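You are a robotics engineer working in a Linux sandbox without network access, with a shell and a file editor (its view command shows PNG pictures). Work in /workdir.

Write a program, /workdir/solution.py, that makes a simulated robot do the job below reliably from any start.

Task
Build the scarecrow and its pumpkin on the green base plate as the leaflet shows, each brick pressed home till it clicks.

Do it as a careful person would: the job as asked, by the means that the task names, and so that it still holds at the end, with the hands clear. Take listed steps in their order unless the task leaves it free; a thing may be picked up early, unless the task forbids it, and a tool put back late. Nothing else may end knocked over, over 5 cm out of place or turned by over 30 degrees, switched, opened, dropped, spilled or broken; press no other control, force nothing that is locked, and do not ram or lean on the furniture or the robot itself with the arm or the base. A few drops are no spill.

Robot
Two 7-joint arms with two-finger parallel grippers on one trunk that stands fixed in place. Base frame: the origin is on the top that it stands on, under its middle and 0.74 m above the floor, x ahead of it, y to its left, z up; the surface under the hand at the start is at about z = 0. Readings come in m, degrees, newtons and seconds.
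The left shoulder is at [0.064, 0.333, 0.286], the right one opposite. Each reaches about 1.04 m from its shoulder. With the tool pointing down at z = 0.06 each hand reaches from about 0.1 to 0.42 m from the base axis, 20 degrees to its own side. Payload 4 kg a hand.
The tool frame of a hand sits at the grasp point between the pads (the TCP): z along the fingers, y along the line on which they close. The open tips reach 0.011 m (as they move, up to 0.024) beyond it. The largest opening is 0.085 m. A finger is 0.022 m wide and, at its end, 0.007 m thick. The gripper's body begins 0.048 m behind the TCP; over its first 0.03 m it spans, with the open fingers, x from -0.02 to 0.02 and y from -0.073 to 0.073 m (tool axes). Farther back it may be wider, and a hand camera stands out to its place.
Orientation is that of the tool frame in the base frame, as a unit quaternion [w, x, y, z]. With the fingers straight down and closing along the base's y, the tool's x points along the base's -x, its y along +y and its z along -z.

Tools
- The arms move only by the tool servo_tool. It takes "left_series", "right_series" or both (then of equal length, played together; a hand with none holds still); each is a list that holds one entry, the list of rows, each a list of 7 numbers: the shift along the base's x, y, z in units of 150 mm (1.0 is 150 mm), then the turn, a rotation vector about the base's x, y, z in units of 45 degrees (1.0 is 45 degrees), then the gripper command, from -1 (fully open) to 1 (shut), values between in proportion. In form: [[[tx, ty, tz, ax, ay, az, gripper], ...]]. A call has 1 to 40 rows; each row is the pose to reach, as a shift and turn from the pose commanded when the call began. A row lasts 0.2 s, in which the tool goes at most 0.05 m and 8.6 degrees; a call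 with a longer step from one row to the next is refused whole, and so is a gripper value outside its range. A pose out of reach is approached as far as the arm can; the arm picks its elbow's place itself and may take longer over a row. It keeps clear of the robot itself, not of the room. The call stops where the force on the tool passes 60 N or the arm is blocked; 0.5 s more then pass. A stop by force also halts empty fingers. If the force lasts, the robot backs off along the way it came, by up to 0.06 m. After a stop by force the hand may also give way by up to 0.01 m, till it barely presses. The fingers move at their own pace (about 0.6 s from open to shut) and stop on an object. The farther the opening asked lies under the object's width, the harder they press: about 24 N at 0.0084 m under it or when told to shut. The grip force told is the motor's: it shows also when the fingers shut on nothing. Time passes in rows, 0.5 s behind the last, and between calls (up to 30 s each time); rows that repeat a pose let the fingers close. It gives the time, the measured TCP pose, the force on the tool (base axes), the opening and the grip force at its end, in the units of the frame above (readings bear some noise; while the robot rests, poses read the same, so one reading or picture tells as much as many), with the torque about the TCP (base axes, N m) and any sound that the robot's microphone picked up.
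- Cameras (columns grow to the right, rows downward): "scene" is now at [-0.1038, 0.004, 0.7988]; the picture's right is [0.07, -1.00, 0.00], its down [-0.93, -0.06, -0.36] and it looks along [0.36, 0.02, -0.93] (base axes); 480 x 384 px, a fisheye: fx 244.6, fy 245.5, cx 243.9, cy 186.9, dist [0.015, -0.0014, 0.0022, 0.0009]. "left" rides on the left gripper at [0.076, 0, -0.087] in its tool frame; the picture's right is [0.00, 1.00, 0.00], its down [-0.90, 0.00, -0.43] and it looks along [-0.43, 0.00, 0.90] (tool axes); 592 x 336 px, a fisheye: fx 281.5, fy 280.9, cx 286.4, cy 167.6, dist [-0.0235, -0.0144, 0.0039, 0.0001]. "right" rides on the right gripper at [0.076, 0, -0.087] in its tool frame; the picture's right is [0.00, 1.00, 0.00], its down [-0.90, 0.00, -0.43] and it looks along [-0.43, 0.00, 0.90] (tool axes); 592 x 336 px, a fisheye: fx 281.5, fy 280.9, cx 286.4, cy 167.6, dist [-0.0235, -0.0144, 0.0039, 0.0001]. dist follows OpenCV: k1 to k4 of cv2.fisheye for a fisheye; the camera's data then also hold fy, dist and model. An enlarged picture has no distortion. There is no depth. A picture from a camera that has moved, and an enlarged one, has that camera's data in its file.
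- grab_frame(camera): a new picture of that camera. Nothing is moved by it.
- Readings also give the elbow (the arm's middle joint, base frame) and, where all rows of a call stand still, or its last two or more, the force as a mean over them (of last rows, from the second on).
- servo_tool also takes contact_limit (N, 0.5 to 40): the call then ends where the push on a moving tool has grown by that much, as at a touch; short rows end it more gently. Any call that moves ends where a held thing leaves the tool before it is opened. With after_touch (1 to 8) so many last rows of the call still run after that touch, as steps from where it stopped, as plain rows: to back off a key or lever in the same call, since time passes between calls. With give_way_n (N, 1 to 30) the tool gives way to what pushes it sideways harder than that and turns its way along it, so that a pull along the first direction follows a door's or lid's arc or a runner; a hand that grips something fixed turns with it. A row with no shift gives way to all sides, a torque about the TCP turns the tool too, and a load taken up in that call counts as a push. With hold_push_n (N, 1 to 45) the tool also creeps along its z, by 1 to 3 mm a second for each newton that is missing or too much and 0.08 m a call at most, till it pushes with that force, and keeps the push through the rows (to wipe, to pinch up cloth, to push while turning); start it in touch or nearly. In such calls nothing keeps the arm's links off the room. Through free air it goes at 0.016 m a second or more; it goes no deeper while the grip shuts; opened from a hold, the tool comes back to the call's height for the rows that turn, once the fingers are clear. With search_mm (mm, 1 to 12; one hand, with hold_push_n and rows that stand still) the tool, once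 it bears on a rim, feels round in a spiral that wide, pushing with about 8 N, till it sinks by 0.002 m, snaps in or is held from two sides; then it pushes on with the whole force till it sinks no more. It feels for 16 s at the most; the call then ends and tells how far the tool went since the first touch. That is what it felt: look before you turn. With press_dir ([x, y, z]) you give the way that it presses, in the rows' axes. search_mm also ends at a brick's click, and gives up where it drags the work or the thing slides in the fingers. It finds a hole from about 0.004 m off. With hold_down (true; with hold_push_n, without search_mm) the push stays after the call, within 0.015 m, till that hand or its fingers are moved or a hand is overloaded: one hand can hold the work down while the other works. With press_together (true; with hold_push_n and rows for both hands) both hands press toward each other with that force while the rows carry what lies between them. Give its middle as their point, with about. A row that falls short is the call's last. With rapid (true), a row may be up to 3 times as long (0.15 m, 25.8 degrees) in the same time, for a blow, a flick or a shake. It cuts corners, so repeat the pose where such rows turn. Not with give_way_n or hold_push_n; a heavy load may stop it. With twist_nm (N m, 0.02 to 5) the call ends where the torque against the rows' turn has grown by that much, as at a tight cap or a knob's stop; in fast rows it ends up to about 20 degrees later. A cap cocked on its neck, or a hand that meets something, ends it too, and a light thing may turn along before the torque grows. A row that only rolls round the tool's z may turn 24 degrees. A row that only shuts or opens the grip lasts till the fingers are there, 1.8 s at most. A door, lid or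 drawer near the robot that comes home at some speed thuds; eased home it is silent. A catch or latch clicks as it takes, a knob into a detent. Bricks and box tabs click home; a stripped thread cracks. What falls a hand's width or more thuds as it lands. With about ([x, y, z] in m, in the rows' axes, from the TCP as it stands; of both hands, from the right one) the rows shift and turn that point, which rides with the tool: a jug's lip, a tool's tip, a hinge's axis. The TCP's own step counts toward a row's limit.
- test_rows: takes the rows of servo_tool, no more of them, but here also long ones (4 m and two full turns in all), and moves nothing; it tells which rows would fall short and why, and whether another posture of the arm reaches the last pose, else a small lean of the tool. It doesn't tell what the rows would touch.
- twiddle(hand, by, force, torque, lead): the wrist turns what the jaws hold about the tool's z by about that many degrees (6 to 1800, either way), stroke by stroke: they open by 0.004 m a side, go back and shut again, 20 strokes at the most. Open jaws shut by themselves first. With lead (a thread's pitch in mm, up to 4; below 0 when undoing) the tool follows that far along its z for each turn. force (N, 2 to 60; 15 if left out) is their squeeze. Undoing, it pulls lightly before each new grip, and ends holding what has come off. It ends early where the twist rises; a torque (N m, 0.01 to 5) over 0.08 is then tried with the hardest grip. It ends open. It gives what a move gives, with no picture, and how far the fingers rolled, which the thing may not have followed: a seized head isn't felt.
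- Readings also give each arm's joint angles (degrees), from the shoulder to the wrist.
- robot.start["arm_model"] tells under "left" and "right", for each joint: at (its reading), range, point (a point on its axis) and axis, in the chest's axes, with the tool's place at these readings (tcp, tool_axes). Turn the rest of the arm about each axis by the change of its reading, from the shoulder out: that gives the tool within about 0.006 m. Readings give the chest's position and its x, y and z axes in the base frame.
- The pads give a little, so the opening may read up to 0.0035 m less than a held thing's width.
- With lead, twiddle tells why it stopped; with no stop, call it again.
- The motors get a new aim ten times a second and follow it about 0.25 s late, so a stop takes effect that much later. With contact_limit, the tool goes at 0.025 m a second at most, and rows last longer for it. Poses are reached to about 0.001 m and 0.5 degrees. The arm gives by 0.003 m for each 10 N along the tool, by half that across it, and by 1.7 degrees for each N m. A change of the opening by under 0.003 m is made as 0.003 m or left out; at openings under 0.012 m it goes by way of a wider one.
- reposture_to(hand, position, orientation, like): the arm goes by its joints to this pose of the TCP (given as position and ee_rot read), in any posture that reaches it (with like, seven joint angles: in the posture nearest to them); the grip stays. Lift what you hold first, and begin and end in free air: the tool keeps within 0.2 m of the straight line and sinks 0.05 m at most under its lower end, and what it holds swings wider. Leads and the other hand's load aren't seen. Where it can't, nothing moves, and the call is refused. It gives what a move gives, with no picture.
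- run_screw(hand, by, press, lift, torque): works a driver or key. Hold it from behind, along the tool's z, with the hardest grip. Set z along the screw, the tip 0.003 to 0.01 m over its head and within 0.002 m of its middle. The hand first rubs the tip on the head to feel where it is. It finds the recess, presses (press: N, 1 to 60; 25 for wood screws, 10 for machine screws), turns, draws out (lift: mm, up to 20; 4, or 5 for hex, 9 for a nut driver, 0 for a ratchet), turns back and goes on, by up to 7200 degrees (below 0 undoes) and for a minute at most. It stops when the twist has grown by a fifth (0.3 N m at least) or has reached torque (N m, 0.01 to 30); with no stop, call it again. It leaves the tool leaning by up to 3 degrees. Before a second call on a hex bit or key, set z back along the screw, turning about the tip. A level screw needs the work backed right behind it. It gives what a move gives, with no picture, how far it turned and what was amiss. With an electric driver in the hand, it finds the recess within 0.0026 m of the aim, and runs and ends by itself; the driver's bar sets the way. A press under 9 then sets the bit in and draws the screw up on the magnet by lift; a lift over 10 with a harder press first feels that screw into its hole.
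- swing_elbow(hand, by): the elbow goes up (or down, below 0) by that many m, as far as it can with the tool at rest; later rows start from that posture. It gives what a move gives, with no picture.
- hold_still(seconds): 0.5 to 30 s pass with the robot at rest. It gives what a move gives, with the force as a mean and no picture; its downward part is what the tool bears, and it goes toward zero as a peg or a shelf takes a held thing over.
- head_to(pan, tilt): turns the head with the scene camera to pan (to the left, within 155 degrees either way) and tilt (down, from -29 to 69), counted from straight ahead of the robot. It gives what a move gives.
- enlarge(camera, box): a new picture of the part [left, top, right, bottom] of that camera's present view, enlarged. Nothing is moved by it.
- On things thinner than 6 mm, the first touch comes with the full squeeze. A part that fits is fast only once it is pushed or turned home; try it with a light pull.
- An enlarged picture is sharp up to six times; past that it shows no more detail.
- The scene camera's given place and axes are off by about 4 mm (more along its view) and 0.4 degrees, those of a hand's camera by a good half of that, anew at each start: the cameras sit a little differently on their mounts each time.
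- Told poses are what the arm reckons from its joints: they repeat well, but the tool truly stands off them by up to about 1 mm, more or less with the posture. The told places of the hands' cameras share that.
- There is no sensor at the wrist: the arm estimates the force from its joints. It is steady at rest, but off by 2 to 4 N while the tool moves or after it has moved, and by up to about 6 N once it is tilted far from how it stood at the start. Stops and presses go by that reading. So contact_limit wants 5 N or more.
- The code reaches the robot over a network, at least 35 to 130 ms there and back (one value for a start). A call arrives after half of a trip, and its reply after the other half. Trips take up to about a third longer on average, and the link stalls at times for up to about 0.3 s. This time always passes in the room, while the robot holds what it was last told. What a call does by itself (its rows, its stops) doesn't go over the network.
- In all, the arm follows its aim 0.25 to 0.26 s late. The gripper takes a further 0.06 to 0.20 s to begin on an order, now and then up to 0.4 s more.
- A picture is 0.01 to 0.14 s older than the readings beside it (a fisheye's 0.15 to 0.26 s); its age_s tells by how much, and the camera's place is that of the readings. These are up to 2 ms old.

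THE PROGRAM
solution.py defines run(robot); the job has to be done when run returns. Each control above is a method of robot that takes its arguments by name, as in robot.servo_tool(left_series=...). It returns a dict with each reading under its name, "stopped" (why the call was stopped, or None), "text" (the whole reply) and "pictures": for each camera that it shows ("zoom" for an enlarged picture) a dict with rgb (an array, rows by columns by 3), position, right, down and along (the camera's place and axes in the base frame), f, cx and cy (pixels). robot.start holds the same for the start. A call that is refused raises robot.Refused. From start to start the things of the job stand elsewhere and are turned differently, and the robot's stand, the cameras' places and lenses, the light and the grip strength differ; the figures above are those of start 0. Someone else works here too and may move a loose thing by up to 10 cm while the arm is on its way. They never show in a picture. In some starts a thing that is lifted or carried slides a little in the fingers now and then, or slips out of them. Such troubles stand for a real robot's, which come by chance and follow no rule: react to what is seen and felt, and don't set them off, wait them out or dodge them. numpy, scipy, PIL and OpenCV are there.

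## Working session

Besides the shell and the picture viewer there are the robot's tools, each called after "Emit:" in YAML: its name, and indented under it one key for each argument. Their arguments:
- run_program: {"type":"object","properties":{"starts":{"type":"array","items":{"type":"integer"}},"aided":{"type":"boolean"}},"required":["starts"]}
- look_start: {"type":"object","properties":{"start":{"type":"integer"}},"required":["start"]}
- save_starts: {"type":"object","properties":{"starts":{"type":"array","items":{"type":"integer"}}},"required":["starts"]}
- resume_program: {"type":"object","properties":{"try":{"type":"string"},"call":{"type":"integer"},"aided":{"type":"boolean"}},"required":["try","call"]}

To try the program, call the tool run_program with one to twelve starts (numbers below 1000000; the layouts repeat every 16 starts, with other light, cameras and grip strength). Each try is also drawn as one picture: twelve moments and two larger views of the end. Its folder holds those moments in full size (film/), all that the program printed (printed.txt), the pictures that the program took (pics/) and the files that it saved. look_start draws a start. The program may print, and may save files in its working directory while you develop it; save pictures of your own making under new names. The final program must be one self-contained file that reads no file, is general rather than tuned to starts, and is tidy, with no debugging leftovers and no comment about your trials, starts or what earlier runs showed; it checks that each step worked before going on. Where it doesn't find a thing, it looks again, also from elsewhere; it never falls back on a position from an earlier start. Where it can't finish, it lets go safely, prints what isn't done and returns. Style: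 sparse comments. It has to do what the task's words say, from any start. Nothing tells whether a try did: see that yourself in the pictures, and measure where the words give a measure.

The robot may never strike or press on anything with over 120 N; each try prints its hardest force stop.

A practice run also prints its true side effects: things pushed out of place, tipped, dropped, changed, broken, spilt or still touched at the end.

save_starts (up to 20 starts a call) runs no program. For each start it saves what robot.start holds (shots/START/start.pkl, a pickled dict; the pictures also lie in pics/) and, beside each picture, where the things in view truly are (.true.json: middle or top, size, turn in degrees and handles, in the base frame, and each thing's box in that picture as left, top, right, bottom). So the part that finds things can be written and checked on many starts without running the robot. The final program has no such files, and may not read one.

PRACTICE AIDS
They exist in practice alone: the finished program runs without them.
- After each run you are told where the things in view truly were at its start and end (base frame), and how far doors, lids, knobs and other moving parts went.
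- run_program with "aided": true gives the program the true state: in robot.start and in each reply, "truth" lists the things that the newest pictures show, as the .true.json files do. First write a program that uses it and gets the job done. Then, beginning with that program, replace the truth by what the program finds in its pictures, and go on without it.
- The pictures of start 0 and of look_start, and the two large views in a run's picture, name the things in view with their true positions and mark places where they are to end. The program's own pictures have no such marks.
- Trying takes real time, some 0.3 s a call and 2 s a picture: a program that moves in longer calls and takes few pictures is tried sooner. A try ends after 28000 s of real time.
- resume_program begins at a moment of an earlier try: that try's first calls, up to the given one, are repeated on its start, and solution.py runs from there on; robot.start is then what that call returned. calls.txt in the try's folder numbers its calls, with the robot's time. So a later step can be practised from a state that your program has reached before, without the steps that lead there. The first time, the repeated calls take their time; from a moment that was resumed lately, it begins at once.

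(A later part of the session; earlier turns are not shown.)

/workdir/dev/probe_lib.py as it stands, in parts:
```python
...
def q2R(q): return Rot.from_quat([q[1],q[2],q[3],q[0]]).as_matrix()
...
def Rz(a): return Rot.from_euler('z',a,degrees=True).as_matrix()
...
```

```bash
cd /workdir; head -42 runs/005_start8/printed.txt | cut -c1-330; ls runs/005_start8; python3 -c "
import pickle,cv2,numpy as np
L=pickle.load(open('runs/005_start8/log.pkl','rb'))
ims=[cv2.resize(l['pic']['rgb'][...,::-1],(480,480),interpolation=cv2.INTER_AREA) for l in L]
print([(l['tag'],l['pic']['f']) for l in L])
while len(ims)%12: ims.append(ims[0]*0)
for k in range(len(ims)//12):
    cv2.imwrite(f'/tmp/a{k}.png',np.vstack([np.hstack(ims[12*k+i:12*k+i+4]) for i in (0,4,8)]))
"
```

```text
 t 4.4 p [0.3498, 0.55, 0.3994] err [-0.2  0.  -0.6] [-0.11  0.    0.11] F [-0.8, -0.5, -0.6] w 0.0853 0.1 q [-89.7, 37.4, -102.5, 80.7, 37.7, 104.9, 175.3]  
plate t 10.7 p [0.4022, -0.0803, 0.0998] err [ 0.2 -0.3 -0.2] [ 0.23 -0.11 -0.  ] F [0.5, 0.4, 0.5] w 0.0853 0.0 q [28.7, 31.6, -10.2, 107.7, 8.0, 41.2, -43.4]  
plate t 14.1 p [0.4012, -0.0805, 0.0999] err [-0.8 -0.5 -0.1] [-0.08 -0.08 -0.  ] F [-0.6, 1.5, 0.5] w 0.0853 0.1 q [12.1, 36.4, -35.4, 107.1, 28.9, 45.7, 27.1]  
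plate t 17.5 p [0.4013, -0.0801, 0.1004] err [-0.7 -0.1  0.4] [ 0.23 -0.23  0.  ] F [-1.3, 1.8, 0.4] w 0.0853 0.0 q [-0.5, 46.1, -58.7, 106.8, 48.0, 55.8, 100.0]  
plate t 18.9 p [0.4014, -0.0801, 0.1799] err [-0.6 -0.1 -0.1] [ 0.23 -0.23  0.  ] F [-0.5, 0.2, -0.5] w 0.0853 0.0 q [-4.4, 39.7, -65.4, 100.8, 39.6, 65.9, 106.6]  
plate t 26.8 p [0.4015, -0.0799, 0.1399] err [-0.5  0.1 -0.1] [-0.04  0.16 -0.26] F [-0.4, 0.2, -0.1] w 0.0853 0.0 q [35.7, 27.0, -0.5, 105.2, 0.2, 47.9, -96.5]  
21.24387788772583
brown two-by-three brick t 29.0 p [0.5791, -0.2099, 0.0971] err [0.1 0.1 0.1] [-0.08  0.24  0.02] F [-0.1, 0.9, -1.1] w 0.0853 0.0 q [6.9, 43.0, -10.3, 84.5, 8.7, 53.4, -35.7]  
black two-by-two brick t 30.6 p [0.5471, -0.1241, 0.106] err [ 0.1 -0.1 -0. ] [0.   0.11 0.05] F [0.7, 1.3, 0.6] w 0.0853 0.0 q [14.0, 42.3, -15.0, 85.1, 12.3, 54.3, -34.3]  
black two-by-four building plate t 32.0 p [0.5577, -0.0616, 0.099] err [-0.3  0.4  0. ] [ 0.13  0.1  -0.02] F [-0.3, 1.0, 1.1] w 0.0853 0.0 q [21.8, 46.6, -11.8, 76.8, 9.9, 57.6, -46.3]  
red two-by-four brick t 34.2 p [0.6839, 0.0248, 0.1056] err [-0.1 -0.2 -0.4] [-0.11  0.23 -0.15] F [-0.1, 0.9, -0.7] w 0.0853 0.0 q [28.5, 74.7, -11.3, 12.8, 10.8, 93.0, -32.0]  
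yellow two-by-two brick t 38.2 p [0.3806, 0.0591, 0.1062] err [-0.4  0.1  0.2] [-0.04 -0.25  0.14] F [-1.3, -0.7, -0.1] w 0.0853 0.1 q [28.9, 44.2, -36.7, 90.3, 30.5, 55.6, 32.8]  
blue two-by-two brick t 42.4 p [0.2249, 0.0764, 0.1064] err [-0.1  0.4  0.4] [ 0.23 -0.02  0.09] F [-0.1, -0.9, 0.1] w 0.0853 0.0 q [63.2, 32.0, -6.5, 104.6, 4.9, 43.5, -80.1]  
red two-by-eight brick t 44.0 p [0.2149, -0.0381, 0.1064] err [-0.1 -0.1  0.4] [ 0.11  0.   -0.08] F [0.3, 2.1, -1.4] w 0.0853 0.1 q [54.5, 22.1, -9.3, 124.3, 6.2, 33.9, -67.4]  
orange round brick t 46.4 p [0.1809, -0.1599, 0.0972] err [-0.1  0.1  0.2] [ 0.22 -0.06  0.2 ] F [-1.1, 1.0, -1.0] w 0.0853 0.0 q [42.1, 12.8, -14.1, 145.1, 8.0, 22.5, -93.1]  
yellow two-by-two brick t 47.9 p [0.1799, -0.1656, 0.0971] err [3.090e+01 1.154e+02 1.000e-01] [-4.000e-02  2.900e-01 -9.618e+01] F [-1.0, 1.8, 0.8] w 0.0853 0.2 q [8.8, 20.4, -55.0, 144.9, 37.0, 27.9, -120.8]  ['right hand out of reach, approached as far as the arm can: row 1 (row 1: joint 4 at its end (1 is at the shoulder); s
40.84575867652893
above t 50.9 p [0.5774, -0.0088, 0.1094] err [ 30.4 115.2  -0.6] [  0.     0.13 -96.19] F [1.1, 0.5, 0.5] w 0.05 0.0 q [18.9, 54.0, -28.8, 64.0, 24.7, 67.7, -144.9]  
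down t 52.6 p [0.5772, -0.009, 0.0383] err [3.02e+01 1.15e+02 1.00e-01] [  0.13  -0.   -96.11] F [-0.6, 0.2, -0.9] w 0.05 0.0 q [19.7, 58.8, -25.9, 67.5, 25.7, 59.1, -145.8]  
closed t 53.8 p [0.5773, -0.009, 0.0385] err [ 30.3 115.    0.3] [  0.13  -0.   -96.11] F [-0.5, 0.1, -0.9] w 0.0 20.4 q [19.7, 58.8, -25.9, 67.5, 25.7, 59.1, -145.8]  
lifted t 55.1 p [0.5771, -0.0085, 0.1102] err [ 30.1 115.5   0.2] [  0.13  -0.   -96.11] F [0.5, 1.1, -0.4] w 0.0 20.8 q [19.0, 53.8, -28.6, 64.1, 24.6, 67.6, -144.8]  
over t 58.5 p [0.4013, 0.0524, 0.1103] err [ 30.7 115.3   0.3] [ -0.    -0.   -96.02] F [-1.0, -0.5, 0.8] w 0.0 21.3 q [20.6, 49.7, -50.2, 87.8, 41.4, 62.4, -88.5]  
hover t 59.9 p [0.4012, 0.0522, 0.0594] err [ 30.6 115.1  -0.2] [ -0.    -0.   -96.02] F [-0.4, 0.4, -0.5] w 0.0 20.9 q [22.2, 53.3, -46.3, 90.3, 44.3, 56.1, -90.8]  
touch t 61.2 p [0.401, 0.052, 0.0562] err [0. 0. 0.] [0. 0. 0.] F [0.4, 1.1, 1.2] w 0.0 15.7 q [22.4, 53.6, -45.9, 90.4, 44.4, 55.6, -90.8] stopped in row 4 (right hand): the force on the tool changed by as much as was asked; the commanded pose now lies on the row's line, as far along as the tool got ["stopped in row 4 (right ha
push t 62.4 p [0.4012, 0.0523, 0.0562] err [0.2 0.3 2. ] [ 0.11 -0.01  0.  ] F [-0.1, 0.2, 3.9] w 0.0 15.9 q [22.4, 53.6, -45.8, 90.4, 44.4, 55.5, -90.8]  
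push t 63.5 p [0.4012, 0.0523, 0.0561] err [0.2 0.3 3.9] [0.   0.   0.11] F [-1.1, -1.3, 8.1] w 0.0 16.5 q [22.5, 53.6, -45.8, 90.3, 44.3, 55.6, -90.7]  
push t 64.6 p [0.4013, 0.0523, 0.0561] err [0.3 0.3 5.9] [0.   0.   0.11] F [-1.8, -2.3, 11.8] w 0.0 15.5 q [22.5, 53.6, -45.8, 90.3, 44.3, 55.6, -90.6]  
push t 65.8 p [0.4013, 0.0523, 0.0561] err [0.3 0.3 7.9] [0.01 0.11 0.11] F [-2.5, -3.5, 15.7] w 0.0 15.9 q [22.5, 53.6, -45.8, 90.3, 44.2, 55.6, -90.5]  
push t 66.9 p [0.4013, 0.0524, 0.056] err [0.3 0.4 9.8] [0.01 0.11 0.11] F [-3.2, -4.6, 19.6] w 0.0 16.4 q [22.5, 53.6, -45.8, 90.2, 44.2, 55.6, -90.5]  
relax t 68.5 p [0.3703, -0.0623, 0.0455] err [-0.3  0.6 -0.1] [ 0.11 -0.01 -0.  ] F [1.3, -0.3, 0.4] w 0.0 21.1 q [10.8, 46.0, -45.1, 111.9, 48.3, 43.1, -93.0]  
open t 69.7 p [0.3703, -0.0623, 0.0454] err [-0.3  0.6 -0.2] [ 0.11 -0.01 -0.  ] F [1.1, -0.3, 0.4] w 0.0456 0.0 q [10.8, 46.1, -45.1, 111.8, 48.3, 43.1, -93.0]  
up t 71.0 p [0.3707, -0.062, 0.1097] err [ 0.1  0.9 -0.3] [ 0.11 -0.01 -0.  ] F [-0.2, 1.6, -1.3] w 0.0456 0.1 q [6.3, 40.3, -52.3, 108.6, 40.6, 51.7, -86.9]  
above t 73.2 p [0.579, -0.2097, 0.1095] err [ 0.   0.3 -0.5] [0.03 0.23 0.02] F [-1.3, 1.7, -0.5] w 0.0505 0.0 q [-13.0, 51.7, -49.5, 83.0, 41.2, 64.6, -59.7]  
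down t 75.1 p [0.5793, -0.2094, 0.0289] err [ 0.3  0.6 -0.3] [0.02 0.11 0.02] F [-0.7, 0.1, -0.6] w 0.0505 0.0 q [-11.2, 58.0, -44.9, 86.3, 46.4, 55.6, -63.4]  
closed t 76.8 p [0.5793, -0.2094, 0.0288] err [ 0.3  0.6 -0.4] [0.02 0.11 0.02] F [-0.7, 0.1, -0.6] w 0.0316 25.4 q [-11.2, 58.0, -44.9, 86.3, 46.4, 55.6, -63.4]  
lifted t 78.2 p [0.579, -0.2095, 0.1102] err [0.  0.5 0.2] [0.02 0.11 0.02] F [-0.2, 0.0, -2.1] w 0.0316 25.6 q [-12.9, 51.6, -49.3, 83.0, 41.0, 64.5, -59.5]  
over t 82.0 p [0.4343, -0.0727, 0.1102] err [0.  0.4 0.2] [-0.16  0.   -0.11] F [0.6, 2.0, -0.1] w 0.0316 26.2 q [-4.3, 55.5, -70.7, 99.7, 56.7, 68.7, 5.0]  
hover t 83.3 p [0.4342, -0.0723, 0.0593] err [-0.1  0.8 -0.3] [-0.16  0.   -0.11] F [0.3, 1.2, 0.7] w 0.0316 26.1 q [-2.7, 59.8, -66.7, 102.2, 62.2, 63.9, 1.4]  
touch t 85.2 p [0.4345, -0.0722, 0.0485] err [0. 0. 0.] [0. 0. 0.] F [-1.9, 0.6, 0.1] w 0.0316 25.7 q [-2.2, 60.6, -65.4, 102.4, 63.1, 62.7, 0.8] stopped in row 6 (right hand): the force on the tool changed by as much as was asked; the commanded pose now lies on the row's line, as far along as the tool got ["stopped in row 6 (ri
push t 86.3 p [0.4348, -0.0721, 0.0485] err [0.3 0.1 2. ] [-0.  0.  0.] F [-2.6, -0.6, 4.6] w 0.0316 26.2 q [-2.1, 60.6, -65.3, 102.4, 63.1, 62.8, 0.9]  
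push t 87.5 p [0.4349, -0.0722, 0.0485] err [0.4 0.  4. ] [-0.  0.  0.] F [-3.1, 0.9, 7.9] w 0.0316 25.9 q [-2.2, 60.6, -65.3, 102.4, 63.1, 62.7, 1.0]  
push t 88.6 p [0.4349, -0.0722, 0.0484] err [0.4 0.  5.9] [ 0.32 -0.01  0.  ] F [-3.8, 0.2, 12.0] w 0.0316 25.6 q [-2.3, 60.6, -65.4, 102.5, 63.1, 62.5, 1.0]  
calls.txt
film
film.png
log.pkl
pics
printed.txt
solution.py
[('plate', 547.9), ('plate', 546.9), ('plate', 550.4), ('plate', 806.4), ('plate', 675.7), ('brown two-by-three brick', 1070.5), ('black two-by-two brick', 1301.1), ('black two-by-four building plate', 901.3), ('red two-by-four brick', 901.3), ('yellow two-by-two brick', 1312.3), ('blue two-by-two brick', 1303.9), ('red two-by-eight brick', 512.9), ('orange round brick', 1301.1), ('yellow two-by-two brick', 932.1), ('before close', 665.1), ('held', 685.9), ('hover', 247.3), ('pushed', 248.1), ('after', 708.5), ('before close', 830.4), ('held', 854.1), ('hover', 582.3), ('pushed', 522.7), ('after', 704.4)]
```

View /tmp/a0.png

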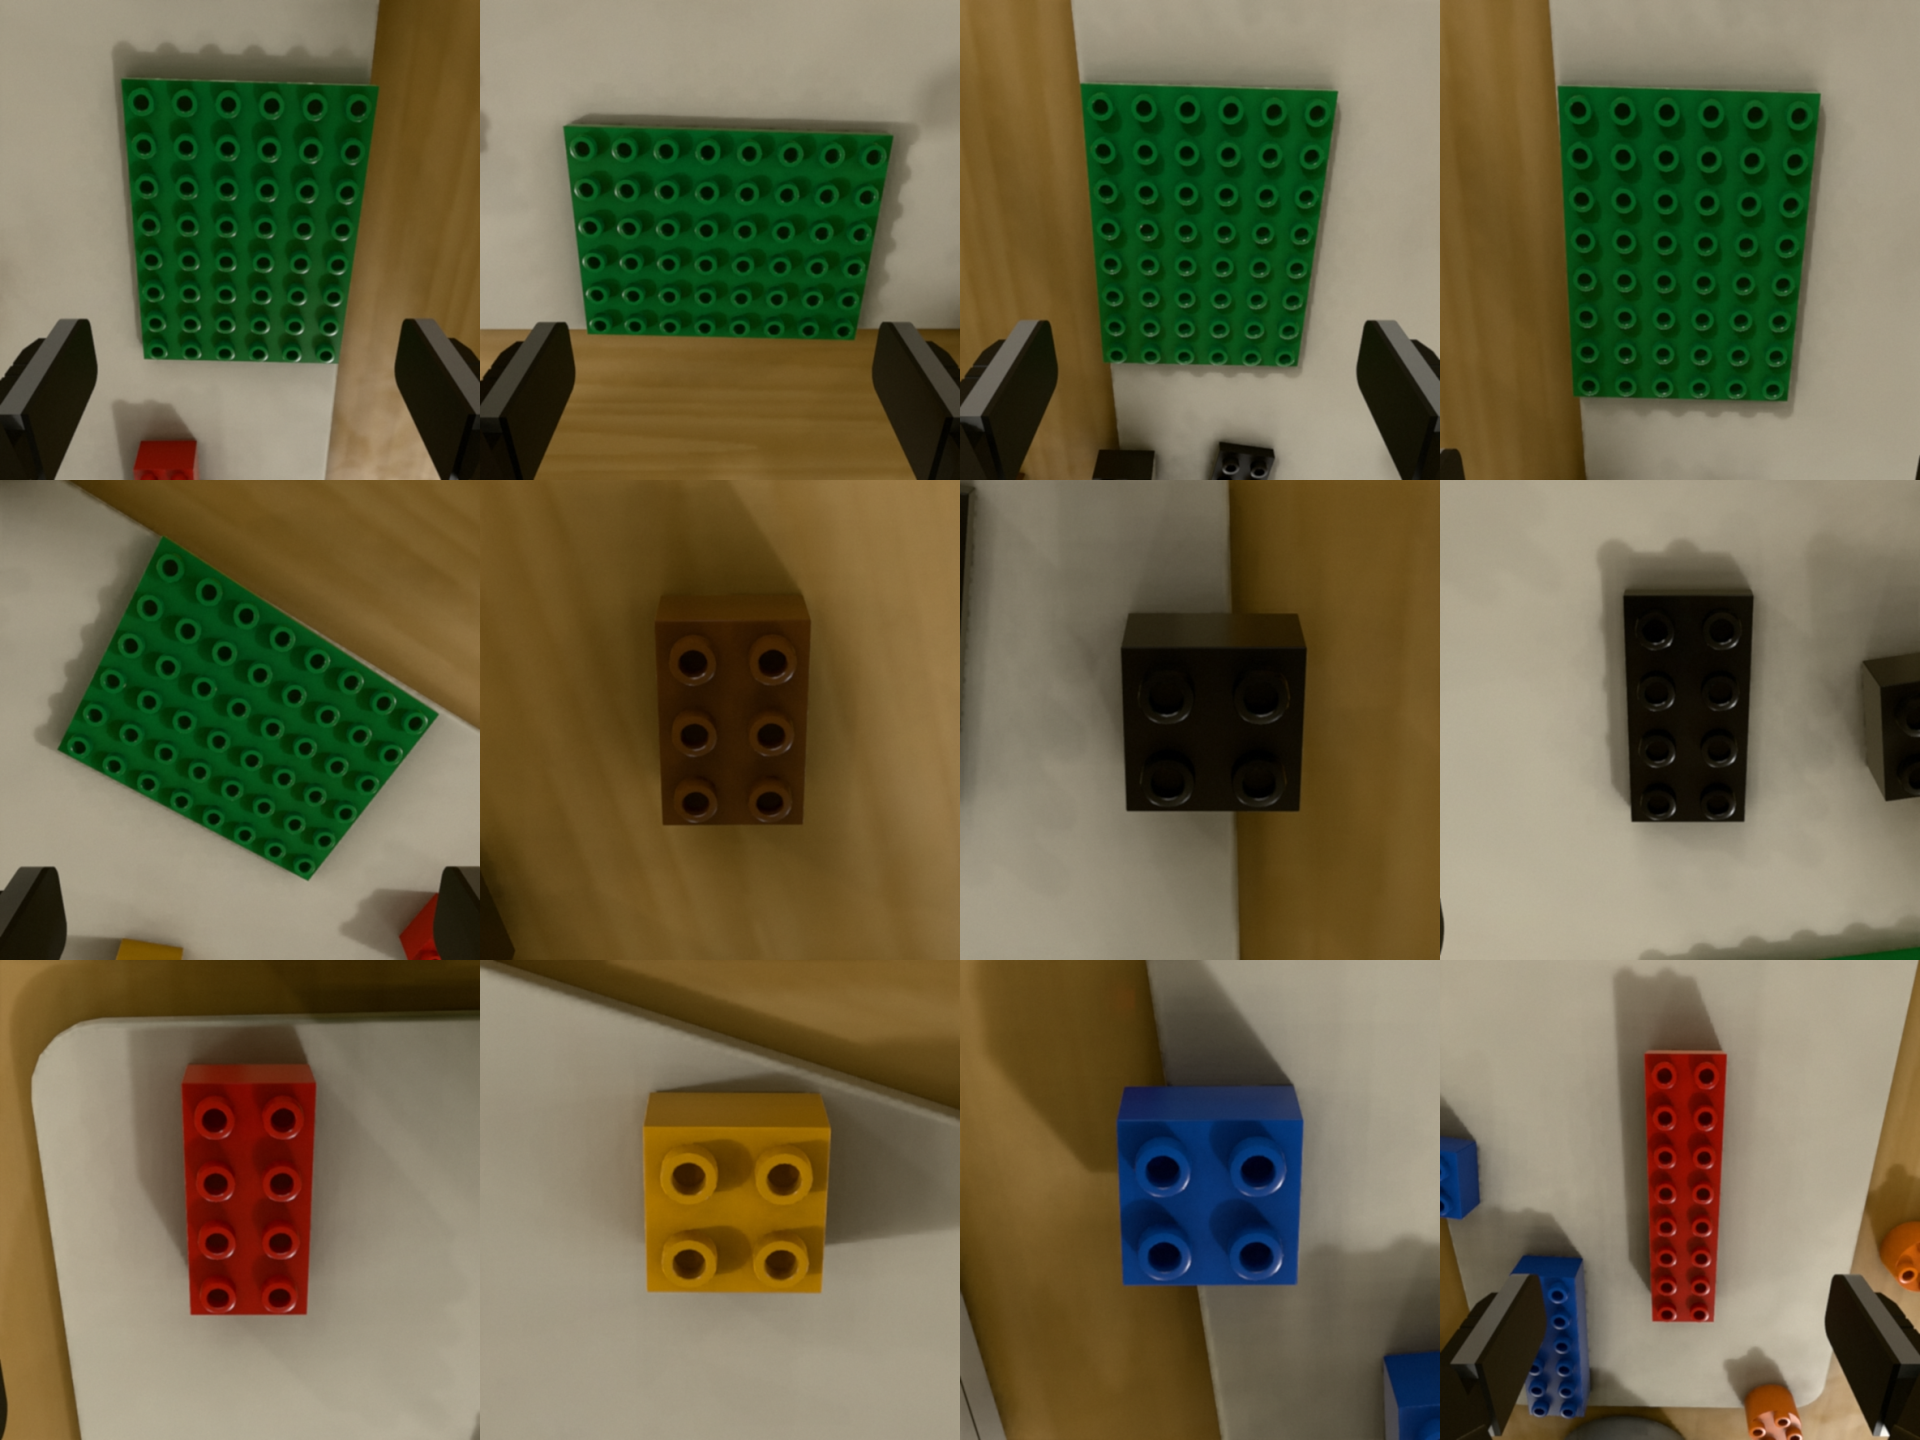

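View /tmp/a1.png

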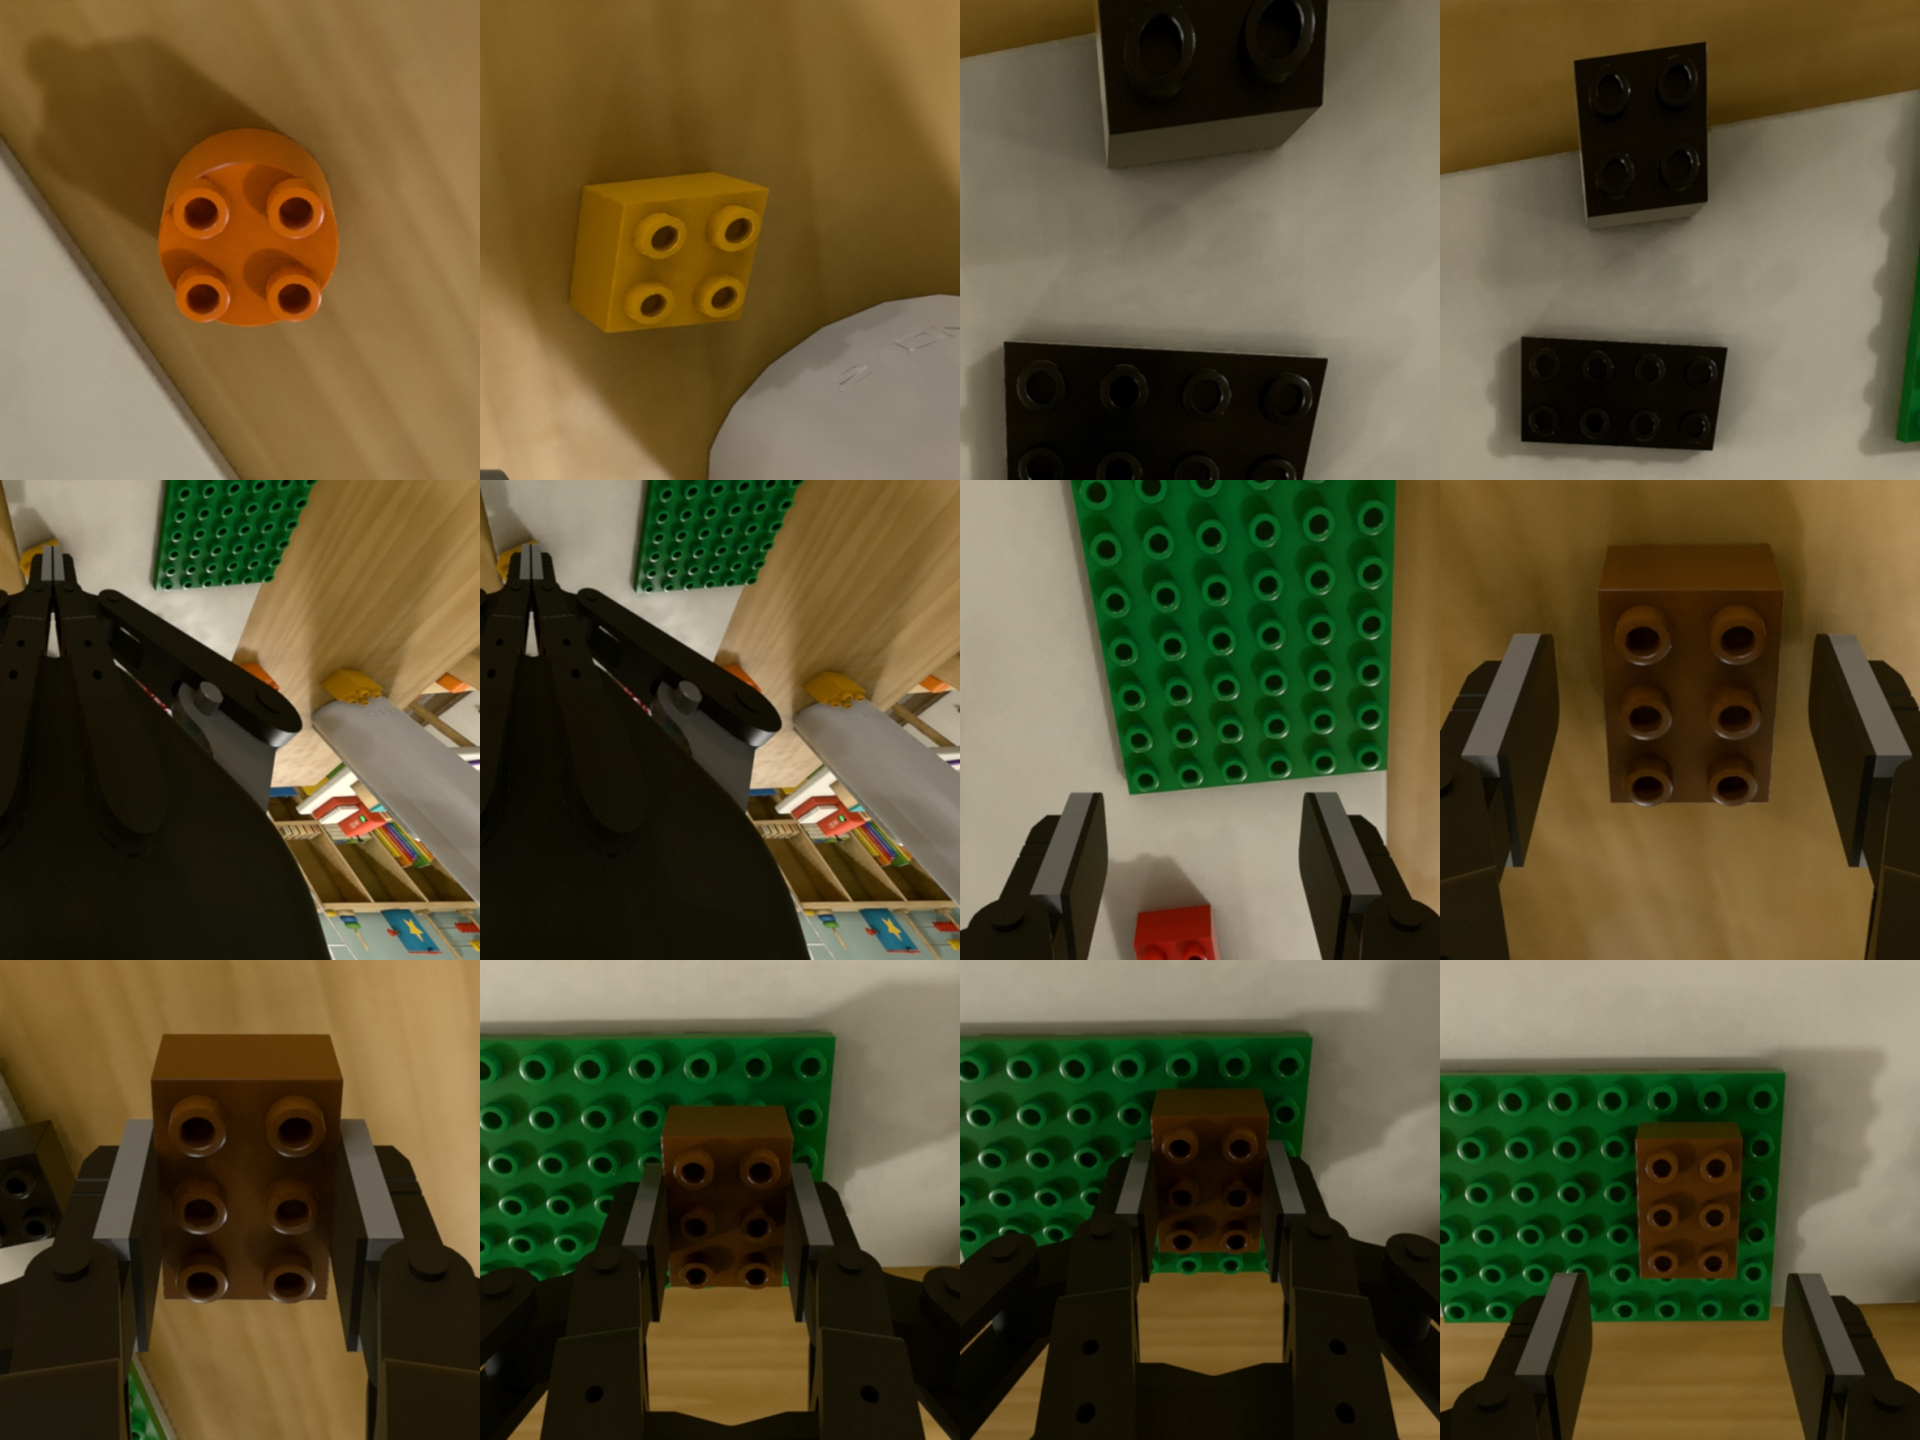

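```bash
cd /workdir; grep -o "right hand out of reach.*" runs/005_start8/printed.txt | head -1; cat > /tmp/k.py <<'EOF'
import pickle, numpy as np, sys
sys.path.insert(0,'/workdir/dev')
from probe_lib import *
d=pickle.load(open('/workdir/shots/8/start.pkl','rb')); m=d['arm_model']['right']
P_=np.array(m['point'])+d['chest position']; A=np.array(m['axis']); at=np.radians(m['at'])
def fk(q):
    R=np.eye(3);t=np.zeros(3);ps=[];ax=[]
    for i in range(7):
        ps.append(R@P_[i]+t);ax.append(R@A[i])
        Ri=Rot.from_rotvec(A[i]*(q[i]-at[i])).as_matrix()
        t=t+R@(P_[i]-Ri@P_[i]);R=R@Ri
    p=R@(np.array(m['tcp'])+d['chest position'])+t
    return p,R@np.array(m['tool_axes']).T,np.array(ps),np.array(ax)
def track(q,p1,dpsi,W=np.ones(7)):
    p0,R0,_,_=fk(q)
    for k in range(1,41):
        for it in range(2):
            p,R,ps,ax=fk(q)
            e=np.r_[p0+(p1-p0)*k/40-p,Rot.from_matrix(Rz(dpsi*k/40)@R0@R.T).as_rotvec()]
            J=np.vstack([np.cross(ax,p-ps).T,ax.T])
            q=q+W*(J.T@np.linalg.solve((J*W)@J.T+1e-6*np.eye(6),e))
    return q
q=np.radians([28.7, 31.6, -10.2, 107.7, 8.0, 41.2, -43.4]); print(fk(q)[:2])
q=track(q,fk(q)[0],90); print(np.degrees(q).round(1),[12.1, 36.4, -35.4, 107.1, 28.9, 45.7, 27.1])
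q=track(q,fk(q)[0],90); print(np.degrees(q).round(1),[-0.5, 46.1, -58.7, 106.8, 48.0, 55.8, 100.0])
q=np.radians([-4.4, 39.7, -65.4, 100.8, 39.6, 65.9, 106.6])
q=track(q,fk(q)[0]-[0,0,.04],-240); print(np.degrees(q).round(1),[35.7, 27.0, -0.5, 105.2, 0.2, 47.9, -96.5])
q=np.radians([21.8, 46.6, -11.8, 76.8, 9.9, 57.6, -46.3])
q=track(q,np.array([0.6839, 0.0248, 0.1056]),10); print(np.degrees(q).round(1),[28.5, 74.7, -11.3, 12.8, 10.8, 93.0, -32.0])
q=np.radians([-12.9, 51.6, -49.3, 83.0, 41.0, 64.5, -59.5])
q=track(q,np.array([0.4343, -0.0727, 0.1102]),104); print(np.degrees(q).round(1),[-4.3, 55.5, -70.7, 99.7, 56.7, 68.7, 5.0])
L=pickle.load(open('/workdir/runs/005_start8/log.pkl','rb'))
Ms=[]
for l in L:
    R=q2R(l['read']['right_ee_rot']);p=np.array(l['read']['right_position']);c=l['pic']
    Ms.append(np.r_[R.T@(c['position']-p),R.T@c['right'],R.T@c['along']])
print(np.mean(Ms,0).round(5),np.std(Ms,0).round(5))
for s in (0,1,2,3,16):
  d=pickle.load(open(f'/workdir/shots/{s}/start.pkl','rb'))
  for h in('left','right'):
    R=q2R(d[h+'_ee_rot']);p=np.array(d[h+'_position']);c=d['pictures'][h]
    print(np.r_[R.T@(c['position']-p),R.T@c['right'],R.T@c['along']].round(4))
ims=[cv2.resize(L[i]['pic']['rgb'][130:430,160:460,::-1],None,fx=2.5,fy=2.5,interpolation=cv2.INTER_CUBIC) for i in (9,6)]
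ims[1]=np.clip(ims[1]*4.,0,255).astype('u1')
cv2.imwrite('/tmp/a.png',np.hstack(ims))
EOF
python3 /tmp/k.py
```

```text
right hand out of reach, approached as far as the arm can: row 1 (row 1: joint 4 at its end (1 is at the shoulder); short by 0.003 m and 2.0 degrees)']
(array([ 0.40261622, -0.08038401,  0.09996682]), array([[ 9.99998010e-01,  5.55676567e-04,  2.03966566e-03],
       [ 5.49727722e-04, -9.99995924e-01,  2.91555943e-03],
       [ 2.04155712e-03, -2.91443237e-03, -9.99993750e-01]]))
[ 12.1  36.4 -35.1 106.8  28.1  45.7  28. ] [12.1, 36.4, -35.4, 107.1, 28.9, 45.7, 27.1]
[ -0.   46.  -57.8 106.2  47.2  56.  100.9] [-0.5, 46.1, -58.7, 106.8, 48.0, 55.8, 100.0]
[ 35.4  27.1  -0.5 105.1   0.   48.  -96. ] [35.7, 27.0, -0.5, 105.2, 0.2, 47.9, -96.5]
[ 28.2  74.1 -12.   14.2  11.3  92.1 -32.1] [28.5, 74.7, -11.3, 12.8, 10.8, 93.0, -32.0]
[ -4.3  55.9 -71.2  99.6  57.   69.3   4.8] [-4.3, 55.5, -70.7, 99.7, 56.7, 68.7, 5.0]
[ 7.5500e-02 -1.7000e-04 -8.7000e-02  3.0000e-05  1.0000e+00  1.6000e-04
 -4.3015e-01 -1.2000e-04  9.0276e-01] [3.2e-04 3.1e-04 1.8e-04 5.7e-04 3.0e-05 9.4e-04 9.2e-04 9.1e-04 4.2e-04]
[ 7.550e-02 -8.000e-04 -8.660e-02  1.200e-03  1.000e+00 -1.700e-03
 -4.309e-01  2.100e-03  9.024e-01]
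[ 0.0763  0.     -0.087   0.0011  1.     -0.0015 -0.4305  0.0019  0.9026]
[ 7.520e-02  3.000e-04 -8.700e-02  6.000e-04  1.000e+00  0.000e+00
 -4.308e-01  3.000e-04  9.025e-01]
[ 7.540e-02 -5.000e-04 -8.690e-02  9.000e-04  1.000e+00 -5.000e-04
 -4.302e-01  8.000e-04  9.027e-01]
[ 7.660e-02  2.000e-04 -8.670e-02 -1.500e-03  1.000e+00  5.000e-04
 -4.308e-01 -1.100e-03  9.024e-01]
[ 7.600e-02  4.000e-04 -8.700e-02 -2.200e-03  1.000e+00  0.000e+00
 -4.304e-01 -9.000e-04  9.026e-01]
[ 7.670e-02 -2.000e-04 -8.670e-02  1.200e-03  1.000e+00  1.300e-03
 -4.313e-01 -6.000e-04  9.022e-01]
[ 7.530e-02  4.000e-04 -8.710e-02  1.300e-03  1.000e+00 -4.000e-04
 -4.307e-01  1.000e-03  9.025e-01]
[ 7.550e-02  8.000e-04 -8.710e-02 -1.800e-03  1.000e+00  1.900e-03
 -4.311e-01 -2.500e-03  9.023e-01]
[ 7.560e-02 -2.000e-04 -8.690e-02 -1.000e-04  1.000e+00  1.900e-03
 -4.313e-01 -1.700e-03  9.023e-01]
```

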